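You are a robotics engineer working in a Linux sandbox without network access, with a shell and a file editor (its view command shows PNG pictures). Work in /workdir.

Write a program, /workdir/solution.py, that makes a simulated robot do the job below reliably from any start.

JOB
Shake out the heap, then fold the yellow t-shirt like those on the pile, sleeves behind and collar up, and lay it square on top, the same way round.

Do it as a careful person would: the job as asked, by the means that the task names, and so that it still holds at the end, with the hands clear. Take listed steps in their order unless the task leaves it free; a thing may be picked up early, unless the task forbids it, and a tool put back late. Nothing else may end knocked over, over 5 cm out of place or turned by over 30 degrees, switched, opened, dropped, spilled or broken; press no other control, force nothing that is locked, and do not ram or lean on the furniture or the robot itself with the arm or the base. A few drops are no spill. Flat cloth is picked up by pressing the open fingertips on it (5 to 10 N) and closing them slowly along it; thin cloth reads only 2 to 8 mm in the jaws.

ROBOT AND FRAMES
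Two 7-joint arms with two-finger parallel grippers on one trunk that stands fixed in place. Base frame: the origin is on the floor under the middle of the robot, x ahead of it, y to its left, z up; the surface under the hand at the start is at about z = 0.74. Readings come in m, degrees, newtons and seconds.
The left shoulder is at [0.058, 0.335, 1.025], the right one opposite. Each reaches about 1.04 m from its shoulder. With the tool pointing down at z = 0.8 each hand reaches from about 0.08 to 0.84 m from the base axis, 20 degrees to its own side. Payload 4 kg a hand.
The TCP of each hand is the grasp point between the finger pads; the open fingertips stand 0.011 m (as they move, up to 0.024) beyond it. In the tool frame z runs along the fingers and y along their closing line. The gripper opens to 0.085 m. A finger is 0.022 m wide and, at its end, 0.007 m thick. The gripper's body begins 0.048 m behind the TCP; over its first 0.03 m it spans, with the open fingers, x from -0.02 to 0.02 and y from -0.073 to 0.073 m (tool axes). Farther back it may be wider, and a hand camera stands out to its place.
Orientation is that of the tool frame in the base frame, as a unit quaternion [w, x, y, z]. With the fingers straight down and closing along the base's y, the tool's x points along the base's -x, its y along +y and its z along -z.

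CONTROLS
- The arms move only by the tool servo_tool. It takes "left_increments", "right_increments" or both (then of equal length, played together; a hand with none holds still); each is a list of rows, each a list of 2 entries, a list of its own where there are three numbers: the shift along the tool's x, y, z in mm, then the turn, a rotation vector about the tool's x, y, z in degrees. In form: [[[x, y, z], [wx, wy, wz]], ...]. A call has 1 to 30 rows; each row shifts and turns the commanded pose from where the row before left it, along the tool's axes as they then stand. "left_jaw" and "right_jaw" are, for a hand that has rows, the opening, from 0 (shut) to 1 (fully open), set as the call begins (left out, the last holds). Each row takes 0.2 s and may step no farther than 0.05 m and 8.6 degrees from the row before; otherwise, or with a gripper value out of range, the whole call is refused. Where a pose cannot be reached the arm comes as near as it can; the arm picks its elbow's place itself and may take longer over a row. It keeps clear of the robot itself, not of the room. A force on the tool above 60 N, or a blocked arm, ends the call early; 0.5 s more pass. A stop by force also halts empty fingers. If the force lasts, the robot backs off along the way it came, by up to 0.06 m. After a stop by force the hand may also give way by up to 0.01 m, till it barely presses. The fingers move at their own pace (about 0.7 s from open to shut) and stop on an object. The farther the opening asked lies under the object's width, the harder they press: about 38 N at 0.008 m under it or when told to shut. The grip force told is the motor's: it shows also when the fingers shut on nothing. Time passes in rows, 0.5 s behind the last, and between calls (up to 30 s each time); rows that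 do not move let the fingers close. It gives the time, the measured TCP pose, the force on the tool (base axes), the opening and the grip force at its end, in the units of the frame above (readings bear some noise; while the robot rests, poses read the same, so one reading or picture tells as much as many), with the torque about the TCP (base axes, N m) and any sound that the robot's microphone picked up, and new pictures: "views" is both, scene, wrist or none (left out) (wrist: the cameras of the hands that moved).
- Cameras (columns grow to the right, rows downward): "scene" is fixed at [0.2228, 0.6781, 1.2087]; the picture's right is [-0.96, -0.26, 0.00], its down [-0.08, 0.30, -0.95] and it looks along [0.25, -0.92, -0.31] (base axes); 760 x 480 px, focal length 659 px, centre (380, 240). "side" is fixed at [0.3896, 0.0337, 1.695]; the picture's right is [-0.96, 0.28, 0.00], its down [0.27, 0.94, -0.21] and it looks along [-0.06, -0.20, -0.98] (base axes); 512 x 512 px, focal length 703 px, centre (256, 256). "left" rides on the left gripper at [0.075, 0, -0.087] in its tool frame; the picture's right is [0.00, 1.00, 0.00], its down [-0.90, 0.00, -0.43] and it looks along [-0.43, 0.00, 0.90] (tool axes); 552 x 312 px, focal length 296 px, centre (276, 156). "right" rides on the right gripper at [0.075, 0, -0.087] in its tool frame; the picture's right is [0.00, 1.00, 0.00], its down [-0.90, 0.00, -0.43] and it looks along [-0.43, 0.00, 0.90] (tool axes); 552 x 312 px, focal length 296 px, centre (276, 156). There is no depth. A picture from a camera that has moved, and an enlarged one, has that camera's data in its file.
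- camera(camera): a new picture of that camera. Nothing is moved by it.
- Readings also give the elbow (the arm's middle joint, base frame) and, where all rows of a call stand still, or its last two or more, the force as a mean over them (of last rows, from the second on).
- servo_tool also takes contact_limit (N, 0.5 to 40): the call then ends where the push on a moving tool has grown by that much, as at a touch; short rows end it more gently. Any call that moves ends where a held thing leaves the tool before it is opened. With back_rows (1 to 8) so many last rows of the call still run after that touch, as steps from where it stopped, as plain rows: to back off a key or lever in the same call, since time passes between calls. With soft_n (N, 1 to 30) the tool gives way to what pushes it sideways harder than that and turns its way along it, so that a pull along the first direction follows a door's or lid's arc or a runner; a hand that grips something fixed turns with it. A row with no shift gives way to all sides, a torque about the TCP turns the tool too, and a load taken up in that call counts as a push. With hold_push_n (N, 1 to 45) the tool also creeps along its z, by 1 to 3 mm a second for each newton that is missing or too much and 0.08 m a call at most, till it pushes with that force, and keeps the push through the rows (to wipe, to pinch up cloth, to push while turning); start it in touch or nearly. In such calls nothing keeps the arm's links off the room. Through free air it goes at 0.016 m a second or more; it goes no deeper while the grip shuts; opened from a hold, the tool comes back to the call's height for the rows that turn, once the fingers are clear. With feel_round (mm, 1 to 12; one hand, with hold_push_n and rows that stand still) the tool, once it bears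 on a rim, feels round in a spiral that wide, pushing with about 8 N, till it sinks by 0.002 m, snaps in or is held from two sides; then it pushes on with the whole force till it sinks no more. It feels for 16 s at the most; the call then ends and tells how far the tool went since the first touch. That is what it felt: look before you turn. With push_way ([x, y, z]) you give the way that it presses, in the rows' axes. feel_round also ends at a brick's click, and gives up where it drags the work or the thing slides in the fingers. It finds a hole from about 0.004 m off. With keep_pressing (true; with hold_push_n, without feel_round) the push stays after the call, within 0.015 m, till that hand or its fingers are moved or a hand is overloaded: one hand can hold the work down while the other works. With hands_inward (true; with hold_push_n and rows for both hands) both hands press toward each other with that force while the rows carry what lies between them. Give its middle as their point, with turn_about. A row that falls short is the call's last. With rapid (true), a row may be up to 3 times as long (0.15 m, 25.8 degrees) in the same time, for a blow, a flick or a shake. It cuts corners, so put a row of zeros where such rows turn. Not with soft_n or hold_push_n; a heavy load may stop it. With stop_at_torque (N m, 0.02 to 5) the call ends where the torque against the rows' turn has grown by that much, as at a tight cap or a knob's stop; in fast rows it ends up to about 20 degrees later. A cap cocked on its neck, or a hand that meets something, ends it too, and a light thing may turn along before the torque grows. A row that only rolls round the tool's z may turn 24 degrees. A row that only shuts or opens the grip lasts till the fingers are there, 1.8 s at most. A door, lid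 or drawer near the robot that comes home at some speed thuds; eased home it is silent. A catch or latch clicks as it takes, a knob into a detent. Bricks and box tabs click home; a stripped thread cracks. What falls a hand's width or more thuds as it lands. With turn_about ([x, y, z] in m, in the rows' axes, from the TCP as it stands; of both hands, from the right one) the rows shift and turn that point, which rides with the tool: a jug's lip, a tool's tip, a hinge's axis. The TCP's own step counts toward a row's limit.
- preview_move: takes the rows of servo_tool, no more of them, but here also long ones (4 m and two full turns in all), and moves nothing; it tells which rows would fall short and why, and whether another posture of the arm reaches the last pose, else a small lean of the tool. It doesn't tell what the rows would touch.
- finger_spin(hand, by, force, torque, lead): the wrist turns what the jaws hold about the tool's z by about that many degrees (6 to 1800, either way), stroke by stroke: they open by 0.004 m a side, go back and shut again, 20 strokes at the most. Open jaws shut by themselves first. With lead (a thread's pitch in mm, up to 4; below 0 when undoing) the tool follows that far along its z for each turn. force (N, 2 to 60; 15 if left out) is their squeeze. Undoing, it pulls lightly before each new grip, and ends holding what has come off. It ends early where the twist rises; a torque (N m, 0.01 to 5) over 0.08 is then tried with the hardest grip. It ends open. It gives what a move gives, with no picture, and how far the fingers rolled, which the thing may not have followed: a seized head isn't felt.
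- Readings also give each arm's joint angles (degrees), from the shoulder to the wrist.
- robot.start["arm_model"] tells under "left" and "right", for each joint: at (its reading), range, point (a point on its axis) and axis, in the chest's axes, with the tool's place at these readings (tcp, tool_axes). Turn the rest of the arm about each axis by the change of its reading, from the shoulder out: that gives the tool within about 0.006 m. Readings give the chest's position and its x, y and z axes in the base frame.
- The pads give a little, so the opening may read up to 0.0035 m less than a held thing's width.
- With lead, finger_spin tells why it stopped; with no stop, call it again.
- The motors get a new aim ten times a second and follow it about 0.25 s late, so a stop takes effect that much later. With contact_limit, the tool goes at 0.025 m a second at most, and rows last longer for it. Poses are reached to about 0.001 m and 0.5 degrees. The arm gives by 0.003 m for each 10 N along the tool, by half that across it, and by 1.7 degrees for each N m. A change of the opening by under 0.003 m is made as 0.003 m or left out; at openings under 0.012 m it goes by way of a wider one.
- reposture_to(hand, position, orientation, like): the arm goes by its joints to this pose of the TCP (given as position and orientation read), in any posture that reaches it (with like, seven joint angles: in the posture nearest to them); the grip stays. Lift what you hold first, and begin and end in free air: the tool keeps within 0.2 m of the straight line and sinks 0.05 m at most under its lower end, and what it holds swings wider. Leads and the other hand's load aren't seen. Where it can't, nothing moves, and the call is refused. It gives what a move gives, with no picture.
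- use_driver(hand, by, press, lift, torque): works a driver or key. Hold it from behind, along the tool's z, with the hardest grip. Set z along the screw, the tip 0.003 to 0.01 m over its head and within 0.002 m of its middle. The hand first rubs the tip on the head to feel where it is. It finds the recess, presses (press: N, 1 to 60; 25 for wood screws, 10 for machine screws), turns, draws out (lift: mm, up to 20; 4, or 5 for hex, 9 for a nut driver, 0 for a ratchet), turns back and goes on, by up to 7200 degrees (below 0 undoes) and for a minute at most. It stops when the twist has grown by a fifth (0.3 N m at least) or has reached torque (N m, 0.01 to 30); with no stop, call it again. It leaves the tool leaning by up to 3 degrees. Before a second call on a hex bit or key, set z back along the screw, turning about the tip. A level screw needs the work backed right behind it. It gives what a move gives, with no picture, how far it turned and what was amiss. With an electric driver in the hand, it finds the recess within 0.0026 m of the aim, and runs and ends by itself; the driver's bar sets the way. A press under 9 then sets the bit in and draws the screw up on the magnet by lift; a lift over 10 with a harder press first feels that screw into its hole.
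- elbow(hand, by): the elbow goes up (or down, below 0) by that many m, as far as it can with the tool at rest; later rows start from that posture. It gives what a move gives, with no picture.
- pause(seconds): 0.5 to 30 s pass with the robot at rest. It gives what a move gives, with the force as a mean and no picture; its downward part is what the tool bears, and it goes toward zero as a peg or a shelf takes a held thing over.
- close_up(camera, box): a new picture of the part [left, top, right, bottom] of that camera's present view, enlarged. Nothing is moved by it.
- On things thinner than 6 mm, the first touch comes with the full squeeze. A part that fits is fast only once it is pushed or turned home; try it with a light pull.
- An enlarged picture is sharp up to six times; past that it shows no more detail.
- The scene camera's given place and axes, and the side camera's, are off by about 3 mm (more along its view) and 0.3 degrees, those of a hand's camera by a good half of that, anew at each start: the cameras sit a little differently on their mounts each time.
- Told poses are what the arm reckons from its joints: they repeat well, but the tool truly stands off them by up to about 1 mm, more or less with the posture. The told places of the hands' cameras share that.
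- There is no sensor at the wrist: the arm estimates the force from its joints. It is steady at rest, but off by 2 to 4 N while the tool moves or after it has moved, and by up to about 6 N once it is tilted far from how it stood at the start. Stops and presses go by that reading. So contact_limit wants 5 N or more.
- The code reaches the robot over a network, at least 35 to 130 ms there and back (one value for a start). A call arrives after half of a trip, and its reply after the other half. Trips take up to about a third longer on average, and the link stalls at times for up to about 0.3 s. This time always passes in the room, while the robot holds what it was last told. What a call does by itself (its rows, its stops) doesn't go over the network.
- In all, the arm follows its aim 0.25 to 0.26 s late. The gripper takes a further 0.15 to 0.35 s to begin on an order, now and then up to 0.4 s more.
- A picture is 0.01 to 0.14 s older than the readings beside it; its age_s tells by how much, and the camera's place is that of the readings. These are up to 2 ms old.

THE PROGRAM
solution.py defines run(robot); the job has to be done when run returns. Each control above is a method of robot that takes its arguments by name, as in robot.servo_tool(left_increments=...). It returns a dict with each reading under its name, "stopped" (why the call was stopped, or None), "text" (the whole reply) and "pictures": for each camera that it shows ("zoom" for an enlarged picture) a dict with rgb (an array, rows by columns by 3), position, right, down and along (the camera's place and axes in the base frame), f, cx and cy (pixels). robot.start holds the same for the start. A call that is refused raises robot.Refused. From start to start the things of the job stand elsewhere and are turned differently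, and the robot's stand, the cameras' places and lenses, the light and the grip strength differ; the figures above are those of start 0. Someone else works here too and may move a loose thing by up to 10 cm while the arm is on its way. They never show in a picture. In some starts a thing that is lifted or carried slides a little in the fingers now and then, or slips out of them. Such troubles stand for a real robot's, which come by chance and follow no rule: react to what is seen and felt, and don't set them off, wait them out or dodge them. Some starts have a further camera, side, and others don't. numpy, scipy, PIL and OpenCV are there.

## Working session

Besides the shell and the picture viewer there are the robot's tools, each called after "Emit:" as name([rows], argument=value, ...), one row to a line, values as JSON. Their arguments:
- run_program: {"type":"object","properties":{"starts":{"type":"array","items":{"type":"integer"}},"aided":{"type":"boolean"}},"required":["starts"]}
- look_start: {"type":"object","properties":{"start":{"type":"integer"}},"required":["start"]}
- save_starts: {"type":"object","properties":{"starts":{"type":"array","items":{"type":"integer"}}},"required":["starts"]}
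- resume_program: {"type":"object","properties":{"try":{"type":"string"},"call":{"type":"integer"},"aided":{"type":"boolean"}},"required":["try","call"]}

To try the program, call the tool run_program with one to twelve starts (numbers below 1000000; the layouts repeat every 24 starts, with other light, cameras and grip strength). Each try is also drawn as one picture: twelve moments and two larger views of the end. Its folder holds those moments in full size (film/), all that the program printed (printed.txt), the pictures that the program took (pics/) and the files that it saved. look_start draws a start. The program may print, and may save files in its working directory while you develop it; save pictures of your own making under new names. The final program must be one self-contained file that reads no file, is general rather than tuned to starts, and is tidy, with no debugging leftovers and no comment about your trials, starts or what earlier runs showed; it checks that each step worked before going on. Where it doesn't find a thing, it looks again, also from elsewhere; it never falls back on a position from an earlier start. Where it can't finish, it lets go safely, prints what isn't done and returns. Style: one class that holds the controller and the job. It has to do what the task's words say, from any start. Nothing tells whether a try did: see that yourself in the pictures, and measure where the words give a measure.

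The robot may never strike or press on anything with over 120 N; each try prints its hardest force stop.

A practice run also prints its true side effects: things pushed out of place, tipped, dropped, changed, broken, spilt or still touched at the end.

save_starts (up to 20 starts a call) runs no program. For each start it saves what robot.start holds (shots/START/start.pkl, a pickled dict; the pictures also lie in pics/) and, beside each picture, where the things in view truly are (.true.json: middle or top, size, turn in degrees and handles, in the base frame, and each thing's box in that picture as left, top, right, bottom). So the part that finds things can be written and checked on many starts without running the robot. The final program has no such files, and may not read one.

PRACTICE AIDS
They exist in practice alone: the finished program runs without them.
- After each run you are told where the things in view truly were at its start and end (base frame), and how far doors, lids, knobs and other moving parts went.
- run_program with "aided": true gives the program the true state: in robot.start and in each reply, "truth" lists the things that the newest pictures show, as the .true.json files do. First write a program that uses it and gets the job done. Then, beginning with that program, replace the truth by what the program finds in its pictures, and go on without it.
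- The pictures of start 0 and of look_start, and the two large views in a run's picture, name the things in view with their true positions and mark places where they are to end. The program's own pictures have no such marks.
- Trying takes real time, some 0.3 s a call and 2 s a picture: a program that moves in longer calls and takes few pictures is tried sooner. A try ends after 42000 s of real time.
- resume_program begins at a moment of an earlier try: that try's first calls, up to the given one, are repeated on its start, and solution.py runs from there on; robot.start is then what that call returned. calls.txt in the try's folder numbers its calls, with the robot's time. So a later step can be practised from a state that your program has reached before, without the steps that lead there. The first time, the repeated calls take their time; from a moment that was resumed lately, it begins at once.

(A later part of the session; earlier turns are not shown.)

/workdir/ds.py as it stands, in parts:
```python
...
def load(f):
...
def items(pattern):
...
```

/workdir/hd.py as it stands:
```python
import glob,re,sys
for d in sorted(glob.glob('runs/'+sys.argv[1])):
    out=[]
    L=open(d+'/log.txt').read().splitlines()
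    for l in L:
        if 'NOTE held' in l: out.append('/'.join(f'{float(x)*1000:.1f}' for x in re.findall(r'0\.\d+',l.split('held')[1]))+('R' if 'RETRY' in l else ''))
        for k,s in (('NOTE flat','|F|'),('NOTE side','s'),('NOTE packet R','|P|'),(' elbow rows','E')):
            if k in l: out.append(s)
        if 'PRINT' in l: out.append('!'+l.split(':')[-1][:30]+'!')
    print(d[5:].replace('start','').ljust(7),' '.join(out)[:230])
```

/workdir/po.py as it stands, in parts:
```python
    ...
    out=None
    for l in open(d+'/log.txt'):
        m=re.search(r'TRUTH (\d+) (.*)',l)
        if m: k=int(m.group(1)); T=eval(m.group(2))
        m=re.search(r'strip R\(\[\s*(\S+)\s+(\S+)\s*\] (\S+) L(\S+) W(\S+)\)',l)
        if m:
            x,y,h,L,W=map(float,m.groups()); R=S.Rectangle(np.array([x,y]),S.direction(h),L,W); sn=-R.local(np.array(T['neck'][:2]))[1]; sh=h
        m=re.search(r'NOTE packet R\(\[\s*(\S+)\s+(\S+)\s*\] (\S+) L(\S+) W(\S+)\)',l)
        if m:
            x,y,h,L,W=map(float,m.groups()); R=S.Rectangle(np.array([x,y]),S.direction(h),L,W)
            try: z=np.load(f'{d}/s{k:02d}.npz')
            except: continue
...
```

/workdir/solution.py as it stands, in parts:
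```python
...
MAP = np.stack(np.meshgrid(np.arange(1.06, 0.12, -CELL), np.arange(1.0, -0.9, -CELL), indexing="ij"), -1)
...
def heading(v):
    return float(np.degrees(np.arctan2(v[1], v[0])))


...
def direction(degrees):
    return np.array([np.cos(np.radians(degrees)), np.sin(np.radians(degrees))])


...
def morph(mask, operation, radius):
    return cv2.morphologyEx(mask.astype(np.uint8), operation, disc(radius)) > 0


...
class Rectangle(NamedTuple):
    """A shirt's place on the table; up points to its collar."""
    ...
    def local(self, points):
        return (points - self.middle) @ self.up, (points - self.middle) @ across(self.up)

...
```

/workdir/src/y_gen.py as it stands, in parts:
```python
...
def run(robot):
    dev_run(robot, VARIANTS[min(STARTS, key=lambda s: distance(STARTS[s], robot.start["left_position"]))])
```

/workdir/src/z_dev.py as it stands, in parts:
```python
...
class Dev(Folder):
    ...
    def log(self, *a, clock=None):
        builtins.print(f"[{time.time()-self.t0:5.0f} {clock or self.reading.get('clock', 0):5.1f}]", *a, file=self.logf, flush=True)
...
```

```bash
cd /workdir; python3 fw.py '019_*'; python3 po.py '019_*'; python3 hd.py '019_*'; N=2 python3 ba.py '019_*'
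```

```text
019_1   sW0.165 pW0.168                grips 6.8 7.2  top L104 R106 low L 92 R 91 F sun  16  34 turn   9 over 19
019_1      relay 0.048 0               grips 7.9 7.9  top L102 R104 low L 91 R 92 F sun   4  35 turn   5 over 17
019_10  sW0.167 pW0.171                grips 9.7 6.5  top L 91 R 96 low L 91 R 91 F sun -12  19 turn   7 over 19
019_10     relay 0.038 25              grips 9.2 7.3  top L 99 R101 low L 91 R 92 F sun -17  24 turn   5 over 18
019_15  sW0.163 pW0.166                grips 6.4 6.4  top L 97 R 91 low L 87 R 81 T sun  13  13 turn   8 over 10
019_15     relay 0.048 25              grips 6.8 8.4  top L105 R103 low L 84 R 86 T sun   0  12 turn   1 over 20
019_16  sW0.164 pW0.169                grips 6.3 6.3  top L 93 R 91 low L 83 R 91 T sun   7  16 turn   6 over 10
019_16     relay 0.048 0               grips 8.5 8.5  top L101 R101 low L 91 R 91 F sun  -6  22 turn   4 over 17
019_2   sW0.164 pW0.170                grips 8.1 8.7  top L101 R 83 low L 85 R 79 F sun  13  23 turn   4 over 16
019_2      relay 0.038 0               grips 8.1 7.2  top L101 R 84 low L 92 R 78 F sun   9  27 turn   2 over 14
019_20  sW0.171 pW0.175                grips 8.5 9.2  top L 99 R 91 low L 92 R 91 T sun  13   9 turn   4 over 15
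019_20     relay 0.038 0               grips 8.5 8.0  top L102 R 91 low L 92 R 91 F sun   5  13 turn   4 over 23
019_23  sW0.167 pW0.175                grips 7.9 7.9  top L 91 R 91 low L 82 R 92 T sun  19   1 turn   0 over  5
019_23     relay 0.038 25              grips 6.9 7.6  top L 92 R 91 low L 82 R 88 T sun  13   2 turn   0 over 17
019_5   sW0.166 pW0.167                grips 7.1 7.1  top L 85 R 98 low L 82 R 81 F sun  -2  21 turn   0 over 11
019_5      relay 0.038 0               grips 6.1 4.0  top L107 R 86 low L 84 R 79 F sun  -8  25 turn   4 over 21
019_6   sW0.171 pW0.183                grips 6.9 6.9  top L 96 R 96 low L 92 R 94 T sun  23  15 turn   0 over 16
019_6      relay 0.048 25              grips 8.0 6.4  top L103 R 93 low L 92 R101 T sun  12  16 turn   1 over 19
019_1   stripN  20 crease-strip    2 | waves aside  17 turn   4 low  28 N  23 | end sun  16  34 turn   9 over 19
019_10  stripN  13 crease-strip   -3 | waves aside   6 turn  16 low  14 N  18 | end sun -12  19 turn   7 over 19
019_15  stripN   7 crease-strip    2 | waves aside   4 turn   6 low  21 N   3 | end sun  13  13 turn   8 over 10
019_16  stripN   4 crease-strip    4 | waves aside   7 turn   7 low  16 N  15 | end sun   7  16 turn   6 over 10
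019_2   stripN  15 crease-strip   -2 | waves aside  12 turn   0 low  33 N  16 | end sun  13  23 turn   4 over 16
019_20  stripN  -3 crease-strip    5 | waves aside   4 turn   6 low  30 N  -2 | end sun  13   9 turn   4 over 15
019_23  stripN   3 crease-strip   -0 | waves aside  -6 turn  -4 low  25 N  -0 | end sun  19   1 turn   0 over  5
019_5   stripN   9 crease-strip    6 | waves aside  18 turn   6 low  19 N   8 | end sun  -2  21 turn   0 over 11
019_6   stripN  -3 crease-strip    5 | waves aside  12 turn  -2 low  37 N  -1 | end sun  23  15 turn   0 over 16
019_1   4.0/3.6 E 3.6/3.6 |F| 2.5/2.9 s E 3.6/3.6 s 4.3/2.9 |P| E 6.8/7.2 E E 7.9/7.9
019_10  4.1/4.1 E 4.9/3.5 |F| 3.5/2.7 s E 4.1/3.5 s 4.3/3.2 |P| E 9.7/6.5 E E 9.2/7.3
019_14  4.1/1.9 2.4/4.1 |F| 4.1 3.1 3.1 3.6 4.1 ! a side does not stay folded!
019_15  3.2/4.0 2.4/4.0 |F| 3.6/2.8 s 4.0/4.8 s E 4.0/2.4 |P| E 6.4/6.4 E 6.8/8.4
019_16  4.1/4.1 3.7/4.1 |F| 3.7/3.3 s 3.7/3.3 s 4.1/3.0 |P| 6.3/6.3 E 8.5/8.5
019_2   4.3/3.2 E 2.3/4.1 |F| 3.5/3.2 s E 5.5/4.9R s 3.5/4.1 |P| 8.1/8.7 E 8.1/7.2
019_20  4.0/3.5 E 3.5/2.7 |F| 3.5/3.2 s 6.0/4.7 s 3.2/3.5 |P| 8.5/9.2 8.5/8.0
019_21  
019_23  4.3/2.6 E 4.3/4.3 |F| 3.6/4.3 s E 5.3/5.3 s 2.6/3.3 |P| 7.9/7.9 E E 6.9/7.6
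019_5   4.0/2.3 3.6/4.4 |F| 3.2/2.3 s 3.6/5.3 s 4.4/2.7 |P| 7.1/7.1 6.1/4.0
019_6   3.9/2.8 E 2.1/2.8 |F| E 3.7/2.8 s E 3.2/2.8 s 3.7/3.7 |P| E E 6.9/6.9 E 8.0/6.4
019_8   4.1/4.1 ! the cloth is not in the finge! 4.3/3.2 E 6.7/2.9 ! the arms would meet! 3.5/4.9 E 4.3/4.1
```

View /workdir/v/m.png

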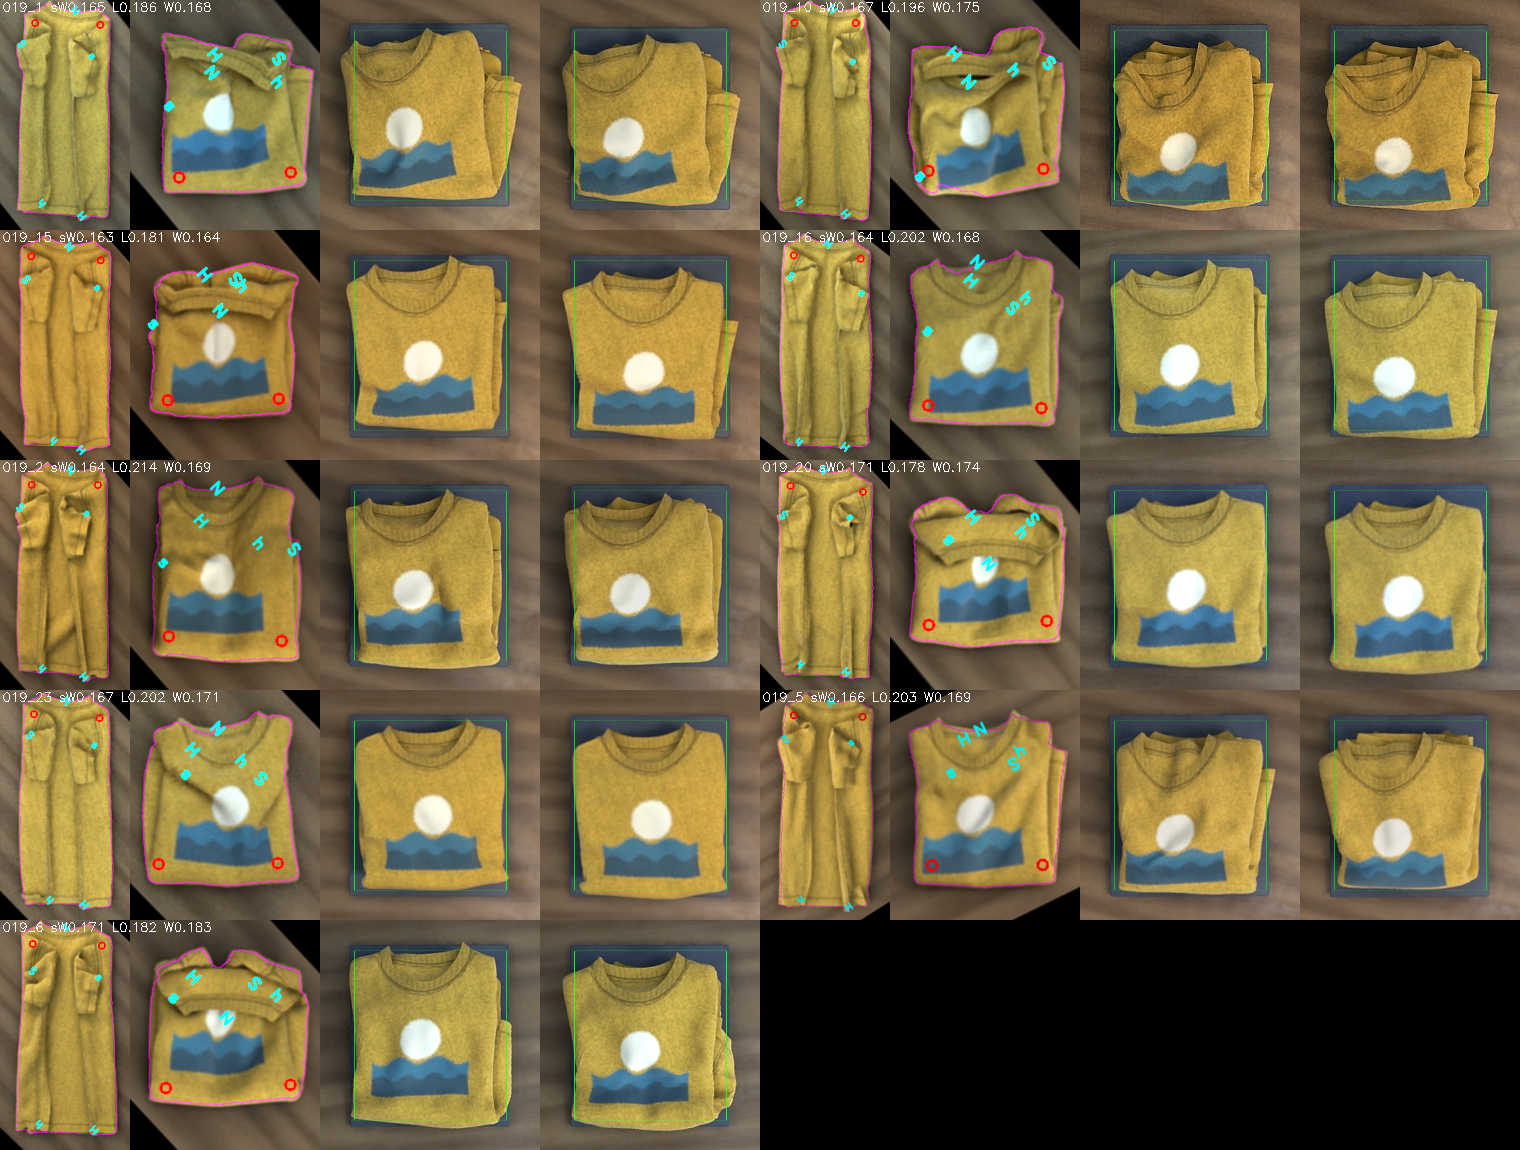

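```bash
cd /workdir; cat > sf.py <<'E'
"""flat, side 1, side 2: sf.py n run..."""
import re,glob,cv2,sys,numpy as np
cells=[]; n=int(sys.argv[1])
for d in sys.argv[2:]:
    d='runs/'+d; k=None; row=[]; h=None
    for l in open(d+'/log.txt'):
        m=re.search(r'TRUTH (\d+) ',l)
        if m: k=int(m.group(1))
        m=re.search(r'NOTE flat R\(\[.*?\] (\S+) ',l)
        if m: h=float(m.group(1)); k0=k
    for j in range(n):
        i=cv2.imread(f'{d}/s{k0+j:02d}.png')
        if i is None: i=np.ones((540,540,3),np.uint8)
        M=cv2.getRotationMatrix2D((270.,270.),-h,0.62); M[:,2]+=np.array([150,140])-270
        o=cv2.warpAffine(i,M,(290,280),flags=cv2.INTER_AREA); o=np.clip(o*min(2.0,215/np.percentile(o[...,2],97)),0,255).astype(np.uint8)
        cv2.putText(o,f'{d[5:]} {h}',(2,11),0,.42,(255,255,255),1); row.append(o)
    cells.append(np.hstack(row))
c=6//n; cells+=[cells[0]*0]*(-len(cells)%c)
cv2.imwrite('v/m.png',np.vstack([np.hstack(cells[i:i+c]) for i in range(0,len(cells),c)]))
E
python3 sf.py 3 019_start1 019_start10 019_start2 019_start5 019_start23 019_start20; cp v/m.png v/m1.png; python3 sf.py 6 019_start14; for s in 1 10 2 5 23 20; do grep -E "NOTE (hem R|flat|side)|TRUTH [0-9]" runs/019_start$s/log.txt | grep -B2 -A4 "NOTE flat" | sed "s/'centre.*'own_corners'//; s/, 'open.*//" | cut -c14-230; echo; done
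```

```text
 TRUTH 3 {: [[0.51, 0.386, 0.742], [0.702, 0.184, 0.742], [0.501, 0.002, 0.741], [0.312, 0.183, 0.741]], 'lies_open': 0.92, 'neck': [0.36, 0.012, 0.742]}
 NOTE hem R([0.48  0.151] -134.2 L0.386 W0.286)
 NOTE flat R([0.487 0.145] -131.2 L0.386 W0.286) call 41
 TRUTH 4 {: [[0.517, 0.385, 0.742], [0.646, 0.238, 0.757], [0.477, -0.007, 0.758], [0.316, 0.187, 0.741]], 'lies_open': 0.76, 'neck': [0.362, 0.014, 0.742]}
 NOTE side R([0.493 0.143] -132.4 L0.386 W0.286) strip R([0.47  0.169] -137.9 L0.388 W0.246) call 51
 TRUTH 5 {: [[0.594, 0.316, 0.765], [0.638, 0.25, 0.758], [0.481, -0.002, 0.758], [0.397, 0.097, 0.75]], 'lies_open': 0.53, 'neck': [0.365, 0.013, 0.742]}
 NOTE side R([0.49  0.148] -130.3 L0.386 W0.286) strip R([0.495 0.143] -128.8 L0.398 W0.165) call 62

 TRUTH 3 {: [[0.567, 0.409, 0.742], [0.759, 0.216, 0.742], [0.552, 0.023, 0.741], [0.366, 0.224, 0.741]], 'lies_open': 0.91, 'neck': [0.418, 0.035, 0.742]}
 NOTE hem R([0.536 0.178] -134.2 L0.387 W0.288)
 NOTE flat R([0.544 0.171] -131.3 L0.387 W0.288) call 41
 TRUTH 4 {: [[0.574, 0.409, 0.742], [0.699, 0.264, 0.757], [0.532, 0.025, 0.757], [0.371, 0.228, 0.741]], 'lies_open': 0.76, 'neck': [0.419, 0.037, 0.742]}
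 NOTE side R([0.549 0.169] -132.8 L0.387 W0.288) strip R([0.525 0.195] -137.2 L0.387 W0.242) call 51
 TRUTH 5 {: [[0.643, 0.345, 0.758], [0.696, 0.271, 0.757], [0.534, 0.027, 0.757], [0.458, 0.133, 0.755]], 'lies_open': 0.54, 'neck': [0.423, 0.034, 0.742]}
 NOTE side R([0.547 0.172] -131.8 L0.387 W0.288) strip R([0.55 0.17] -129.1 L0.399 W0.167) call 62

 TRUTH 3 {: [[0.629, 0.371, 0.751], [0.814, 0.197, 0.742], [0.596, -0.002, 0.741], [0.383, 0.221, 0.741]], 'lies_open': 0.91, 'neck': [0.465, 0.014, 0.742]}
 NOTE hem R([0.588 0.145] -133.2 L0.380 W0.281)
 NOTE flat R([0.59  0.143] -132.4 L0.380 W0.281) call 41
 TRUTH 4 {: [[0.636, 0.373, 0.751], [0.752, 0.246, 0.774], [0.584, 0.003, 0.756], [0.387, 0.225, 0.741]], 'lies_open': 0.74, 'neck': [0.468, 0.013, 0.742]}
 NOTE side R([0.596 0.142] -133.5 L0.380 W0.281) strip R([0.573 0.17 ] -141.6 L0.391 W0.247) call 51
 TRUTH 5 {: [[0.693, 0.32, 0.756], [0.742, 0.256, 0.763], [0.575, 0.007, 0.756], [0.493, 0.095, 0.75]], 'lies_open': 0.52, 'neck': [0.459, 0.017, 0.742]}
 NOTE side R([0.588 0.146] -134.3 L0.380 W0.281) strip R([0.592 0.146] -131.2 L0.395 W0.164) call 65

 TRUTH 3 {: [[0.841, -0.101, 0.742], [0.689, -0.328, 0.742], [0.469, -0.144, 0.741], [0.615, 0.06, 0.741]], 'lies_open': 0.92, 'neck': [0.459, -0.005, 0.742]}
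 NOTE hem R([ 0.609 -0.105] 146.4 L0.390 W0.284)
 NOTE flat R([ 0.608 -0.107] 147.1 L0.390 W0.284) call 40
 TRUTH 4 {: [[0.839, -0.11, 0.744], [0.731, -0.26, 0.759], [0.467, -0.118, 0.755], [0.617, 0.058, 0.741]], 'lies_open': 0.76, 'neck': [0.457, -0.009, 0.742]}
 NOTE side R([ 0.606 -0.113] 146.3 L0.390 W0.284) strip R([ 0.63  -0.086] 140.5 L0.391 W0.241) call 50
 TRUTH 5 {: [[0.796, -0.183, 0.76], [0.739, -0.253, 0.759], [0.472, -0.118, 0.756], [0.544, -0.019, 0.752]], 'lies_open': 0.53, 'neck': [0.459, -0.009, 0.742]}
 NOTE side R([ 0.61  -0.109] 147.4 L0.390 W0.284) strip R([ 0.608 -0.114] 147.8 L0.394 W0.166) call 60

 TRUTH 3 {: [[0.564, 0.336, 0.743], [0.755, 0.143, 0.744], [0.546, -0.049, 0.741], [0.362, 0.14, 0.741]], 'lies_open': 0.92, 'neck': [0.401, -0.028, 0.743]}
 NOTE hem R([0.525 0.104] -135.1 L0.386 W0.289)
 NOTE flat R([0.528 0.101] -133.9 L0.386 W0.289) call 41
 TRUTH 4 {: [[0.572, 0.336, 0.743], [0.689, 0.207, 0.759], [0.494, -0.031, 0.757], [0.367, 0.143, 0.741]], 'lies_open': 0.73, 'neck': [0.404, -0.028, 0.748]}
 NOTE side R([0.535 0.1  ] -135.2 L0.386 W0.289) strip R([0.512 0.129] -141.1 L0.388 W0.240) call 51
 TRUTH 5 {: [[0.642, 0.269, 0.757], [0.682, 0.216, 0.759], [0.496, -0.029, 0.757], [0.427, 0.066, 0.754]], 'lies_open': 0.53, 'neck': [0.404, -0.028, 0.747]}
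 NOTE side R([0.531 0.102] -133.6 L0.386 W0.289) strip R([0.533 0.103] -133.7 L0.396 W0.167) call 62

 TRUTH 3 {: [[0.565, 0.442, 0.75], [0.754, 0.252, 0.742], [0.561, 0.067, 0.741], [0.369, 0.272, 0.741]], 'lies_open': 0.91, 'neck': [0.409, 0.08, 0.742]}
 NOTE hem R([0.531 0.218] -134.9 L0.386 W0.281)
 NOTE flat R([0.535 0.215] -133.3 L0.386 W0.281) call 41
 TRUTH 4 {: [[0.577, 0.439, 0.75], [0.694, 0.305, 0.759], [0.522, 0.089, 0.752], [0.372, 0.274, 0.741]], 'lies_open': 0.73, 'neck': [0.412, 0.081, 0.742]}
 NOTE side R([0.54  0.211] -134.7 L0.386 W0.281) strip R([0.517 0.239] -138.5 L0.385 W0.235) call 51
 TRUTH 5 {: [[0.637, 0.382, 0.76], [0.69, 0.312, 0.759], [0.523, 0.091, 0.752], [0.439, 0.176, 0.763]], 'lies_open': 0.55, 'neck': [0.412, 0.081, 0.742]}
 NOTE side R([0.539 0.215] -133.9 L0.386 W0.281) strip R([0.536 0.218] -133.2 L0.392 W0.171) call 66
```

View /workdir/v/m1.png

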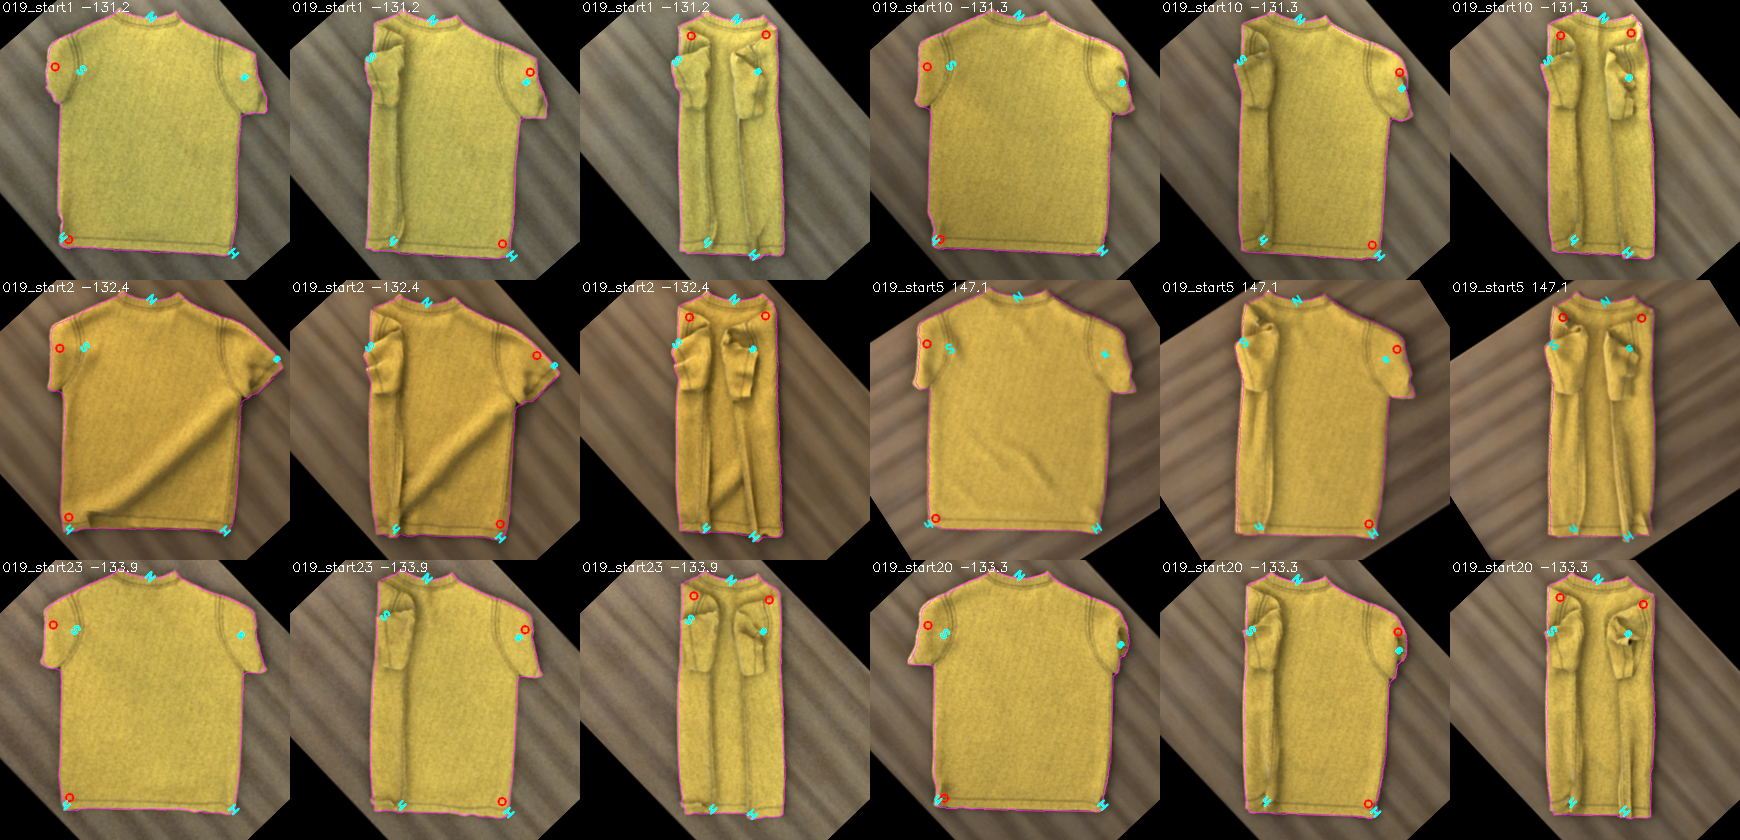

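View /workdir/v/m.png

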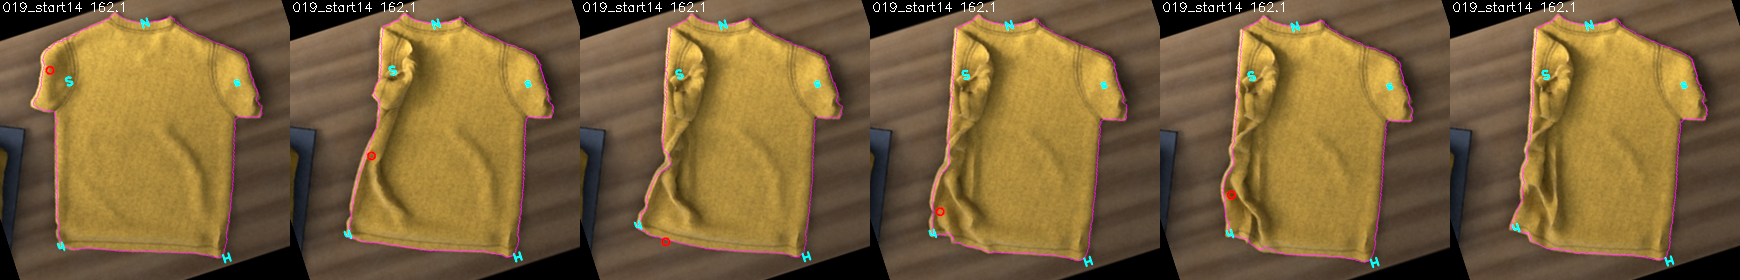

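```bash
cd /workdir; cat > cr.py <<'E'
"""where side creases land: cr.py glob"""
import sys,glob,re,numpy as np,cv2
import solution as S
P=r' R\(\[\s*(\S+)\s+(\S+)\s*\] (\S+) L(\S+) W(\S+)\)'
def R(m): x,y,h,l,w=map(float,m.groups()); return S.Rectangle(np.array([x,y]),S.direction(h),l,w)
for g in sys.argv[1:]:
  for d in sorted(glob.glob('runs/'+g)):
    fr=None; side=1; pin=[]; out=''
    for l in open(d+'/log.txt'):
        m=re.search(r'TRUTH (\d+) (.*)',l)
        if m: k=int(m.group(1)); T=eval(m.group(2))
        m=re.search('NOTE hem'+P,l)
        if m: hem=R(m)
        m=re.search('NOTE flat'+P,l)
        if m:
            fr=R(m); side=1; pin=[]; k0=k; z=np.load(f'{d}/s{k:02d}.npz')['shirt']; a,b=fr.local(S.MAP[z])
            out=f"{d[5:].replace('start','').ljust(7)} dh{S.heading(fr.up)-S.heading(hem.up):4.1f} N{fr.local(np.array(T['neck'][:2]))[1]*1e3:3.0f} mid{(b[abs(a)<.01].max()+b[abs(a)<.01].min())*500:3.0f}"
        if 'PINCH' in l and fr: pin.append(eval(l.split('PINCH')[1]))
        m=re.search('NOTE side'+P,l)
        if m and fr:
            z=np.load(f'{d}/s{k:02d}.npz')['shirt']; a,b=fr.local(S.MAP[z])
            e=[(side*b[abs(a-at)<.004]).max()*1e3 for at in (fr.length/2-.04,fr.length/2-.09,fr.length/2-.15,0,-.15)]
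            p=max(((*fr.local(np.array(v[0])),h,v[2]) for h,v in pin[0].items()))
            out+=f" | {len(pin)}{p[2]} at{side*p[1]*1e3:4.0f} edge "+' '.join('%3.0f'%x for x in e)+f" N{fr.local(np.array(T['neck'][:2]))[1]*1e3:3.0f}"
            fr=R(m); out+=f">{fr.local(np.array(T['neck'][:2]))[1]*1e3:3.0f}"
            if side<0: print(out); fr=None
            side=-1; pin=[]
E
python3 cr.py '014_*' '016_*' '017_*' '018_*' '019_*'
```

```text
014_0   dh 2.0 N -3 mid -7 | 1r at 162 edge  77  77  78  78  76 N -2> -6 | 1r at 163 edge  81  78  75  79  76 N -2> -6
014_1   dh 2.0 N -6 mid -6 | 1r at 146 edge  73  79  71  73  67 N-12>-11 | 1r at 159 edge  65  63  61  65  56 N  6> -8
014_10  dh 1.5 N -1 mid -5 | 1r at 157 edge  62  58  60  62  68 N-16> -4 | 1r at 153 edge  61  66  65  69  70 N 14> -2
014_11  dh 2.0 N -4 mid -7 | 1r at 145 edge  89  87  83  84  74 N -1> -7 | 1r at 162 edge  56  69  77  80  78 N  1> -3
014_14  dh 1.5 N -5 mid -4 | 1l at 146 edge  79  75  74  70  60 N -5> -8 | 2l at 124 edge  79  90  95  94  66 N-25>-12
014_15  dh 1.9 N -4 mid -6 | 1r at 150 edge  73  74  74  75  75 N -5> -5 | 1r at 159 edge  80  79  77  79  77 N -4> -7
014_17  dh 2.3 N  1 mid -2 | 1r at 159 edge  74  76  75  78  74 N -4> -2 | 1r at 159 edge  79  78  75  79  81 N -0> -3
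014_19  dh-0.1 N  4 mid  1 | 1r at 162 edge  65  64  64  66  58 N -7>  0 | 2r at 155 edge  61  62  61  63  63 N 13>  2
014_22  dh 1.2 N  3 mid -2 | 1r at 158 edge  66  67  65  67  59 N-11> -1 | 1r at 156 edge  55  57  61  67  78 N 19>  1
014_5   dh 1.7 N -4 mid -6 | 1l at 144 edge  86  91  84  83  86 N -0> -4 | 1l at 161 edge  99  97  91  92  61 N-10> -8
014_7   dh 0.3 N -1 mid -2 | 1r at 156 edge  77  77  75  75  72 N  0> -1 | 1r at 156 edge  66  68  68  71  74 N  4> -1
014_9   dh 2.4 N  3 mid -4 | 1r at 154 edge  66  63  63  63  62 N-10>-12 | 1r at 161 edge  73  67  66  67  67 N 14> -7
014_9   dh 1.1 N  6 mid -1 | 1r at 159 edge  74  80  76  74  58 N  4>  3 | 1r at 156 edge  76  74  73  74  70 N 12>  7
016_0   dh 1.8 N -2 mid -5 | 1r at 152 edge  90  91  91  93  99 N  0> -2 | 1r at 157 edge  86  90  87  88  86 N -5> -4
016_10  dh 1.0 N  1 mid -4 | 1r at 155 edge  88  88  92  96  96 N  1>  1 | 1r at 156 edge  95  93  91  95  93 N  2>  1
016_12  dh 2.2 N -4 mid -7 | 1r at 147 edge  87  88  89  95  92 N -2> -2 | 1r at 161 edge  70  82  83  88  98 N -1> -3
016_14  dh 1.1 N -4 mid -4 | 3l at 121 edge  91  92  98 104  99 N -2> -7 | 2l at 131 edge  82  93 101 103  95 N-13> -9
016_15  dh-0.9 N -0 mid -0 | 1r at 160 edge  92  94  90  92  83 N  1> -1 | 1r at 152 edge  81  94  85  88  93 N  1>  1
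016_19  dh 0.8 N  3 mid -2 | 1r at 158 edge  80  87  88  91  90 N  2>  1 | 1r at 154 edge  83  88  87  88  95 N  1>  1
016_22  dh 1.8 N -1 mid -4 | 1l at 146 edge  92  89  90  90  88 N  4> -2 | 1l at 158 edge  93  89  83  82  66 N-10> -6
016_3   dh 1.9 N  1 mid -5 | 2l at 140 edge  73  92  90  87  94 N  2>  2 | 1l at 157 edge  90  93  89  87  73 N -8> -8
016_4   dh-0.1 N  0 mid  0 | 1r at 156 edge  85  89  91  95  97 N  4> -0 | 1r at 155 edge  84  84  84  87  94 N -1>  1
016_5   dh-0.3 N  2 mid -3 | 1r at 152 edge  90  91  87  88  95 N  3>  0 | 1r at 158 edge  89  91  88  91  94 N -4>  3
016_7   dh 0.7 N -2 mid -4 | 1l at 150 edge  91  93  91  93  97 N  0> -2 | 1l at 160 edge  92  88  82  79  65 N-10> -3
016_9   dh 2.4 N  3 mid -4 | 1r at 145 edge  89  93  91  93  89 N  3>  2 | 1r at 159 edge  82  88  90  95 101 N  2>  1
017_0   dh 1.7 N -1 mid -7 | 1r at 150 edge  85  93  91  95  93 N  2> -2 | 1r at 159 edge  81  87  88  89  92 N -1> -1
017_10  dh 2.3 N  1 mid -6 | 1r at 154 edge  89  89  94  96 106 N  4>  1 | 1r at 159 edge  82  83  85  89  91 N  1> -0
017_12  dh 0.9 N -4 mid -7 | 1r at 152 edge  88  92  90  96  95 N -3> -3 | 1r at 161 edge  89  92  91  90  88 N -6> -5
017_14  dh 1.6 N -4 mid -3 | 1l at 153 edge  90  89  90  94  92 N  4> -3 | 3l at 123 edge  84  85  90  94  91 N -6>  0
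017_15  dh 2.9 N -4 mid -7 | 2r at 153 edge  94  92  97  98  86 N  6> -3 | 1r at 157 edge  92  99  92  90  89 N-11> -7
017_19  dh 2.1 N -1 mid -6 | 1r at 147 edge  90  96  94  96  88 N  2> -0 | 1r at 157 edge  92  90  92  94 101 N -2>  1
017_22  dh 1.5 N  3 mid -3 | 1r at 151 edge  87  92  88  90  85 N  7>  3 | 1r at 158 edge  80  81  84  87  93 N  3>  3
017_3   dh 1.2 N  3 mid -5 | 1r at 152 edge  88  85  82  85  85 N  4>  4 | 2r at 155 edge  88  90  92  97 101 N  6>  3
017_4   dh 1.2 N -1 mid -2 | 1r at 160 edge  86  88  89  90  93 N -1> -4 | 1r at 160 edge  89  90  88  88  87 N -8> -5
017_5   dh-0.7 N -3 mid -3 | 1l at 157 edge  87  90  89  92  98 N  3> -1 | 1l at 162 edge  85  87  90  86  68 N -5> -0
017_7   dh 0.7 N -1 mid -3 | 2r at 152 edge  89  93  90  93  95 N  2> -1 | 1r at 156 edge  80  81  82  83  83 N  2> -1
017_9   dh 1.8 N  1 mid -7 | 1r at 152 edge  82  83  85  91 104 N  1>  1 | 1r at 150 edge  93  95  94  96  95 N -1>  0
018_0   dh 2.4 N -5 mid -7 | 1r at 150 edge  96  94  89  89  82 N -1> -7 | 1r at 161 edge  95  96  90  91  78 N-14> -5
018_10  dh 0.9 N  4 mid -2 | 1r at 159 edge  82  81  81  83  75 N  7>  4 | 2r at 156 edge  98  99  97 100 100 N -2>  2
018_12  dh 1.3 N  2 mid -1 | 1r at 160 edge  84  84  85  84  82 N  2> -1 | 3r at 154 edge  82  97  97 100  92 N -4> -1
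018_14  dh 1.3 N -4 mid -2 | 2l at 150 edge  82  82  84  91  92 N -3> -5 | 3l at 165 edge  83  95  94  94  91 N -9> -5
018_15  dh 3.7 N  3 mid -4 | 1r at 154 edge  80  79  78  78  71 N  5>  1 | 2r at 171 edge  94  96  98 101 101 N -4>  1
018_22  dh 2.1 N -3 mid -7 | 2r at 141 edge  75  93  95  84  73 N  1> -1 | 1r at 167 edge  84  84  84  86  84 N -3>-10
018_3   dh 2.2 N  3 mid -5 | 1r at 155 edge  90  90  86  88  82 N  5>  1 | 1r at 163 edge  97  94  93  93  91 N  1>  2
018_4   dh 0.7 N -3 mid -7 | 2r at 144 edge  87  95  83  88  85 N -1> -3 | 2r at 158 edge  92  91  91  91  88 N -9>-13
018_5   dh 1.5 N -3 mid -4 | 2l at 147 edge  96  98  96  95  89 N -3> -5 | 1l at 171 edge  80  85  83  84  73 N -7> -6
018_7   dh 0.0 N -1 mid -2 | 1r at 151 edge  92  90  87  88  79 N  2> -0 | 1r at 160 edge  90  87  84  85  82 N -2>  0
019_1   dh 3.0 N -8 mid -6 | 1r at 146 edge  86 102  92  94  95 N -8>-10 | 1r at 168 edge  72  76  76  81  89 N -7> -8
019_10  dh 2.9 N -5 mid -8 | 1r at 143 edge  86 100  89  90  93 N -5> -6 | 1r at 169 edge  65  76  80  85  92 N -1> -0
019_15  dh 2.1 N -5 mid -7 | 1r at 149 edge  83  87  81  82  76 N -4> -5 | 1r at 159 edge  86  85  86  86  89 N -8> -7
019_16  dh 1.6 N  1 mid -4 | 1r at 155 edge  85  87  88  89  83 N  3>  1 | 1r at 154 edge  77  77  83  87  88 N  2>  1
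019_2   dh 0.8 N -5 mid -8 | 1r at 143 edge  88  97  88  90  85 N -2> -4 | 1r at 182 edge  82  85  86  88  95 N-13> -2
019_20  dh 1.6 N  1 mid -6 | 1r at 148 edge  83  89  86  88  88 N  2>  0 | 1r at 164 edge  91  92  91  94  93 N  0>  1
019_23  dh 1.2 N -2 mid -5 | 1r at 154 edge  78  82  85  88  90 N  0> -1 | 1r at 162 edge  81  84  84  88  95 N -1> -2
019_5   dh 0.7 N -5 mid -6 | 1l at 143 edge  86 100  87  91  97 N -0> -4 | 1l at 165 edge  82  82  81  86  84 N -5> -3
019_6   dh 1.8 N  2 mid -5 | 1r at 150 edge  81  83  86  93 104 N  3>  3 | 1r at 157 edge  83  81  83  86  91 N  3> -0
```

```bash
cd /workdir; cat > hs.py <<'E'
"""half fold skew: hs.py glob"""
import sys,glob,re,numpy as np,cv2
import solution as S
P=r' R\(\[\s*(\S+)\s+(\S+)\s*\] (\S+) L(\S+) W(\S+)\)'
def R(m): x,y,h,l,w=map(float,m.groups()); return S.Rectangle(np.array([x,y]),S.direction(h),l,w)
rows=[]
for g in sys.argv[1:]:
  for d in sorted(glob.glob('runs/'+g)):
    st=None; draw=0; pin=None
    for l in open(d+'/log.txt'):
        m=re.search(r'TRUTH (\d+) (.*)',l)
        if m: k=int(m.group(1)); T=eval(m.group(2))
        m=re.search('NOTE hem'+P,l)
        if m: hem=R(m)
        m=re.search('NOTE flat'+P,l)
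        if m: dh=S.heading(R(m).up)-S.heading(hem.up)
        m=re.search('NOTE side'+P,l)
        if m: fr=R(m)
        m=re.search('strip'+P,l)
        if m: st=R(m); ks=k; pin=None; N=st.local(np.array(T['neck'][:2]))[1]
        m=re.search(r'NOTE draw (\S+)',l)
        if m: draw=float(m.group(1))
        if 'PINCH' in l and st and pin is None: pin=sorted((st.local(np.array(v[0]))[::-1] for v in eval(l.split('PINCH')[1]).values()),reverse=True)
        m=re.search('NOTE packet'+P,l)
        if m and len(pin)==2:
            p=R(m); z=np.load(f'{d}/s{ks:02d}.npz')['shirt']; a,b=st.local(S.MAP[z]); top=st.length/2
            mid=lambda at:(b[abs(a-at)<.006].max()+b[abs(a-at)<.006].min())*500
            sh=[a[abs(b-N-s*.062)<.003].max() for s in (1,-1)]; hm=[a[abs(b-s*.06)<.01].min() for s in (1,-1)]
            z=np.load(f'{d}/s{k:02d}.npz'); A,B=p.local(S.MAP[S.morph(z['blue'],cv2.MORPH_OPEN,.004)]); bs=np.arange(B.min()+.012,B.max()-.012,.004); lo=[A[abs(B-c)<.003].min() for c in bs]
            cs=(S.heading(p.up)-S.heading(st.up))%360-180; wt=-np.degrees(np.polyfit(bs,lo,1)[0])
            H=np.mean([p.local(np.array(c[:2]))[1] for c in T['own_corners'][:2]])*1e3
            v=[dh,S.heading(st.up)-S.heading(fr.up),draw*100,(pin[0][1]-pin[1][1])*1e3,(sh[0]-sh[1])*1e3,(hm[0]-hm[1])*1e3,(pin[0][0]+pin[1][0])*500,N*1e3,mid(top-.045),mid(0),mid(.03-top),cs,wt,(B.max()+B.min())*500,H]
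            rows.append(v); print(d[5:].replace('start','').ljust(7),'%4.0f'%S.heading(st.up),' '.join('%5.1f'%x for x in v))
names='dh fit draw dpin dsh dhem pinmid N mtop mmid mhem cs wt wav H'.split(); print(' '*12,' '.join(n.rjust(5)[:5] for n in names)); X=np.array(rows); print('mean'.ljust(12),' '.join('%5.1f'%x for x in X.mean(0)))
C=np.corrcoef(X.T)
for i in (-4,-3,-2,-1): print(('corr '+names[i]).ljust(12),' '.join('%5.2f'%x for x in C[i]))
E
python3 hs.py '014_start[0-9]' '014_start1[05]' '014_start22' '016_start[0-9]' '016_start1[0259]' '016_start22' '018_start[0-9]' '018_start1[025]' '018_start22' '019_*'
```

```text
014_0   -132   2.0  -0.6   0.0   5.1  10.1   6.6  -0.1  -2.5  -1.6  -0.1  -0.7  -0.3  -0.9   2.8  -3.6
014_1   -130   2.0   0.3   0.0   2.6  15.2   7.8  -0.2  -9.3  -1.2   0.0   6.9  -2.5   0.6  10.1  20.4
014_5    144   1.7  -2.9   0.0  16.2  11.2 -13.9   0.2   3.7   3.2  -0.8   7.4   5.6   4.4   1.0 -15.4
014_9   -134   2.4  -0.2   0.0   7.6   9.4  11.9  -0.6   4.9  -0.8  -0.7   2.5  -2.7  -0.5  -5.9  13.4
014_9   -135   1.1   1.9   0.0   0.9  -7.7   0.8   0.2   6.6  -2.0   0.0   2.0   0.8   0.8  -3.0   5.6
014_10  -147   1.5   0.2   0.0   8.6   8.2   3.8   0.4   2.7   4.1   0.0   3.6   1.9  -4.4   1.4  -1.1
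014_15  -141   1.9  -0.1   0.0   6.2  11.0   7.6  -0.7  -3.9  -1.4  -0.5   1.2   4.1   2.4   2.3  12.1
014_22  -139   1.2   2.7   0.0   2.4   5.2  12.8   0.5  -5.3  -2.5   0.8   1.9   1.1  -0.3  -1.6 -16.7
016_0   -144   1.8  -0.8   0.0   5.6   8.3   5.0   0.5  -3.5   0.2   0.0   3.5   5.2   2.8   8.5  -2.6
016_3    160   1.9  -3.8   0.0  -1.6  -6.8   1.7  -2.0   1.4  -1.3  -1.9  -4.5   3.5   3.4  11.1  16.9
016_4   -150  -0.1   0.2   0.0   1.9   4.9   2.5  -2.6  -2.2  -2.4   0.4  -2.7   5.9   4.7  -2.2  -1.1
016_5   -145  -0.3   0.1   0.0  -0.4  -2.0  -0.4   1.8   2.1   2.3   0.6   2.7   7.6   0.2   4.4 -10.4
016_7    143   0.7  -1.9   0.0   0.8   2.5  -0.7  -0.3  -5.3  -1.5  -0.8  -4.4   0.9  -0.4  12.0  24.2
016_9   -139   2.4   2.4   0.0  12.7  15.2  10.8  -1.4  -4.7  -1.5   0.5   0.8   8.6   1.5  -3.9 -13.7
016_10  -145   1.0   0.0   0.0   9.9   5.6   3.9  -1.0   2.0  -2.2   0.9  -0.1  14.6   7.7   4.4  -9.5
016_12  -142   2.2   1.4   0.0   0.6  16.5   7.6   3.2 -10.4   2.7   0.9   0.3   8.2   6.2   1.7  -0.6
016_15  -149  -0.9   0.9   0.0   0.3   2.1   4.5   1.2  -1.8   0.8   1.5  -3.8   7.3   2.1   0.2  -4.2
016_19  -145   0.8   1.0   0.0   2.9   2.9   5.2  -2.6   0.4  -3.2   1.1  -3.4   2.1   5.7  -1.2  -3.4
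016_22   145   1.8  -2.4   0.0   3.6   7.3   2.9  -0.1  -2.9   0.1  -0.3  -3.8  -0.8   4.4   6.2 -21.1
018_0   -133   2.4   0.0   6.0   3.9   6.4   8.8   0.4  -3.9   2.0   0.0   1.2   2.6   2.2   6.3  -5.7
018_3   -142   2.2   1.1  12.0  11.1   7.2   1.9   0.1   2.4  -3.6   0.9   0.1   3.2   6.0   3.1 -18.8
018_4   -140   0.7  -0.6  12.0  -3.4   8.5   5.9  -0.1 -12.4  -3.0   0.1   4.1   2.7  -1.2  11.4  -2.3
018_5    146   1.5   0.0  12.0  -0.8   8.1   1.4   1.4 -10.2   3.3  -0.3  -1.1   4.7   5.8  13.9  -8.7
018_7   -142   0.0   1.1  12.0   0.8   4.4   1.3  -0.1  -4.9  -3.1  -0.2   0.2  -0.6   5.1   0.1  -7.2
018_10  -135   0.9   1.3  10.0   8.0   5.9   0.2  -0.6   6.8  -1.7   0.0  -1.8   2.3   1.1  -3.3 -11.4
018_12  -133   1.3   1.3  10.0  10.2  17.1   1.5   4.3   0.5   4.3  -2.0   4.6   5.5   4.8  -8.3  -7.2
018_15  -131   3.7   1.8  12.0  12.5  11.9   5.9  -0.8   5.8  -0.7   0.2   1.2  -3.3  11.2 -10.8  -1.1
018_22  -128   2.1   2.0  12.0   1.1  11.5  15.2  -3.2 -13.0  -8.1   0.4   5.6   2.8   5.9   7.3  -1.4
019_1   -129   3.0   1.5   6.0   2.4  20.3   8.8  -5.5 -19.9  -5.4   0.2   1.6   1.5   3.7  16.6 -19.2
019_10  -129   2.9   2.7  10.0   0.2  20.9  15.3   0.5 -12.8   0.4  -0.3   1.5  -3.4  16.2   6.4  -1.3
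019_15  -132   2.1   0.6  12.0   6.7  12.8   5.9  -1.4  -7.3  -1.7  -0.2  -3.8   1.7   6.1   3.6  -3.0
019_16  -142   1.6   1.5  12.0   7.5   9.9   2.7  -2.2  -4.0  -2.2  -0.3  -1.4   4.2   6.8   7.1 -11.9
019_2   -131   0.8   3.1  12.0   0.3  10.7  12.4  -3.1 -15.1  -3.1   0.2  -1.3  -2.5   0.0  12.5  -1.6
019_20  -133   1.6   0.7  10.0  12.0   8.0   6.2  -1.6   3.4  -1.3   0.0   0.9   4.7   5.7   4.2 -15.0
019_23  -134   1.2  -0.1  10.0   7.7  11.2   5.5  -2.5  -2.8  -2.7  -0.7  -3.9  -0.2  -4.2  -5.9   0.7
019_5    148   0.7   0.4  12.0   2.7   9.8  -2.0  -3.8  -9.5  -3.9  -1.9   3.3   6.4   6.2  17.8  -6.7
019_6   -136   1.8  -0.7   4.0   2.9   5.2   3.7  -0.0   2.9  -0.5   0.7   0.3   4.6  -1.6  12.0 -11.4
                dh   fit  draw  dpin   dsh  dhem pinmi     N  mtop  mmid  mhem    cs    wt   wav     H
mean           1.5   0.4   5.0   4.6   8.3   4.9  -0.6  -3.3  -1.1  -0.0   0.6   2.9   3.2   3.8  -3.9
corr cs      -0.33 -0.13 -0.24  0.16 -0.15 -0.33  0.15  0.14  0.18  0.19  0.02  1.00  0.06  0.07 -0.30
corr wt       0.32  0.25  0.35  0.10  0.31  0.06 -0.03 -0.15 -0.05 -0.02 -0.00  0.06  1.00  0.01 -0.20
corr wav     -0.01 -0.25  0.14 -0.51  0.02 -0.01 -0.33 -0.61 -0.21 -0.13  0.03  0.07  0.01  1.00  0.03
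corr H       -0.01 -0.24 -0.27 -0.32 -0.18  0.13  0.02 -0.02 -0.01 -0.31 -0.05 -0.30 -0.20  0.03  1.00
```

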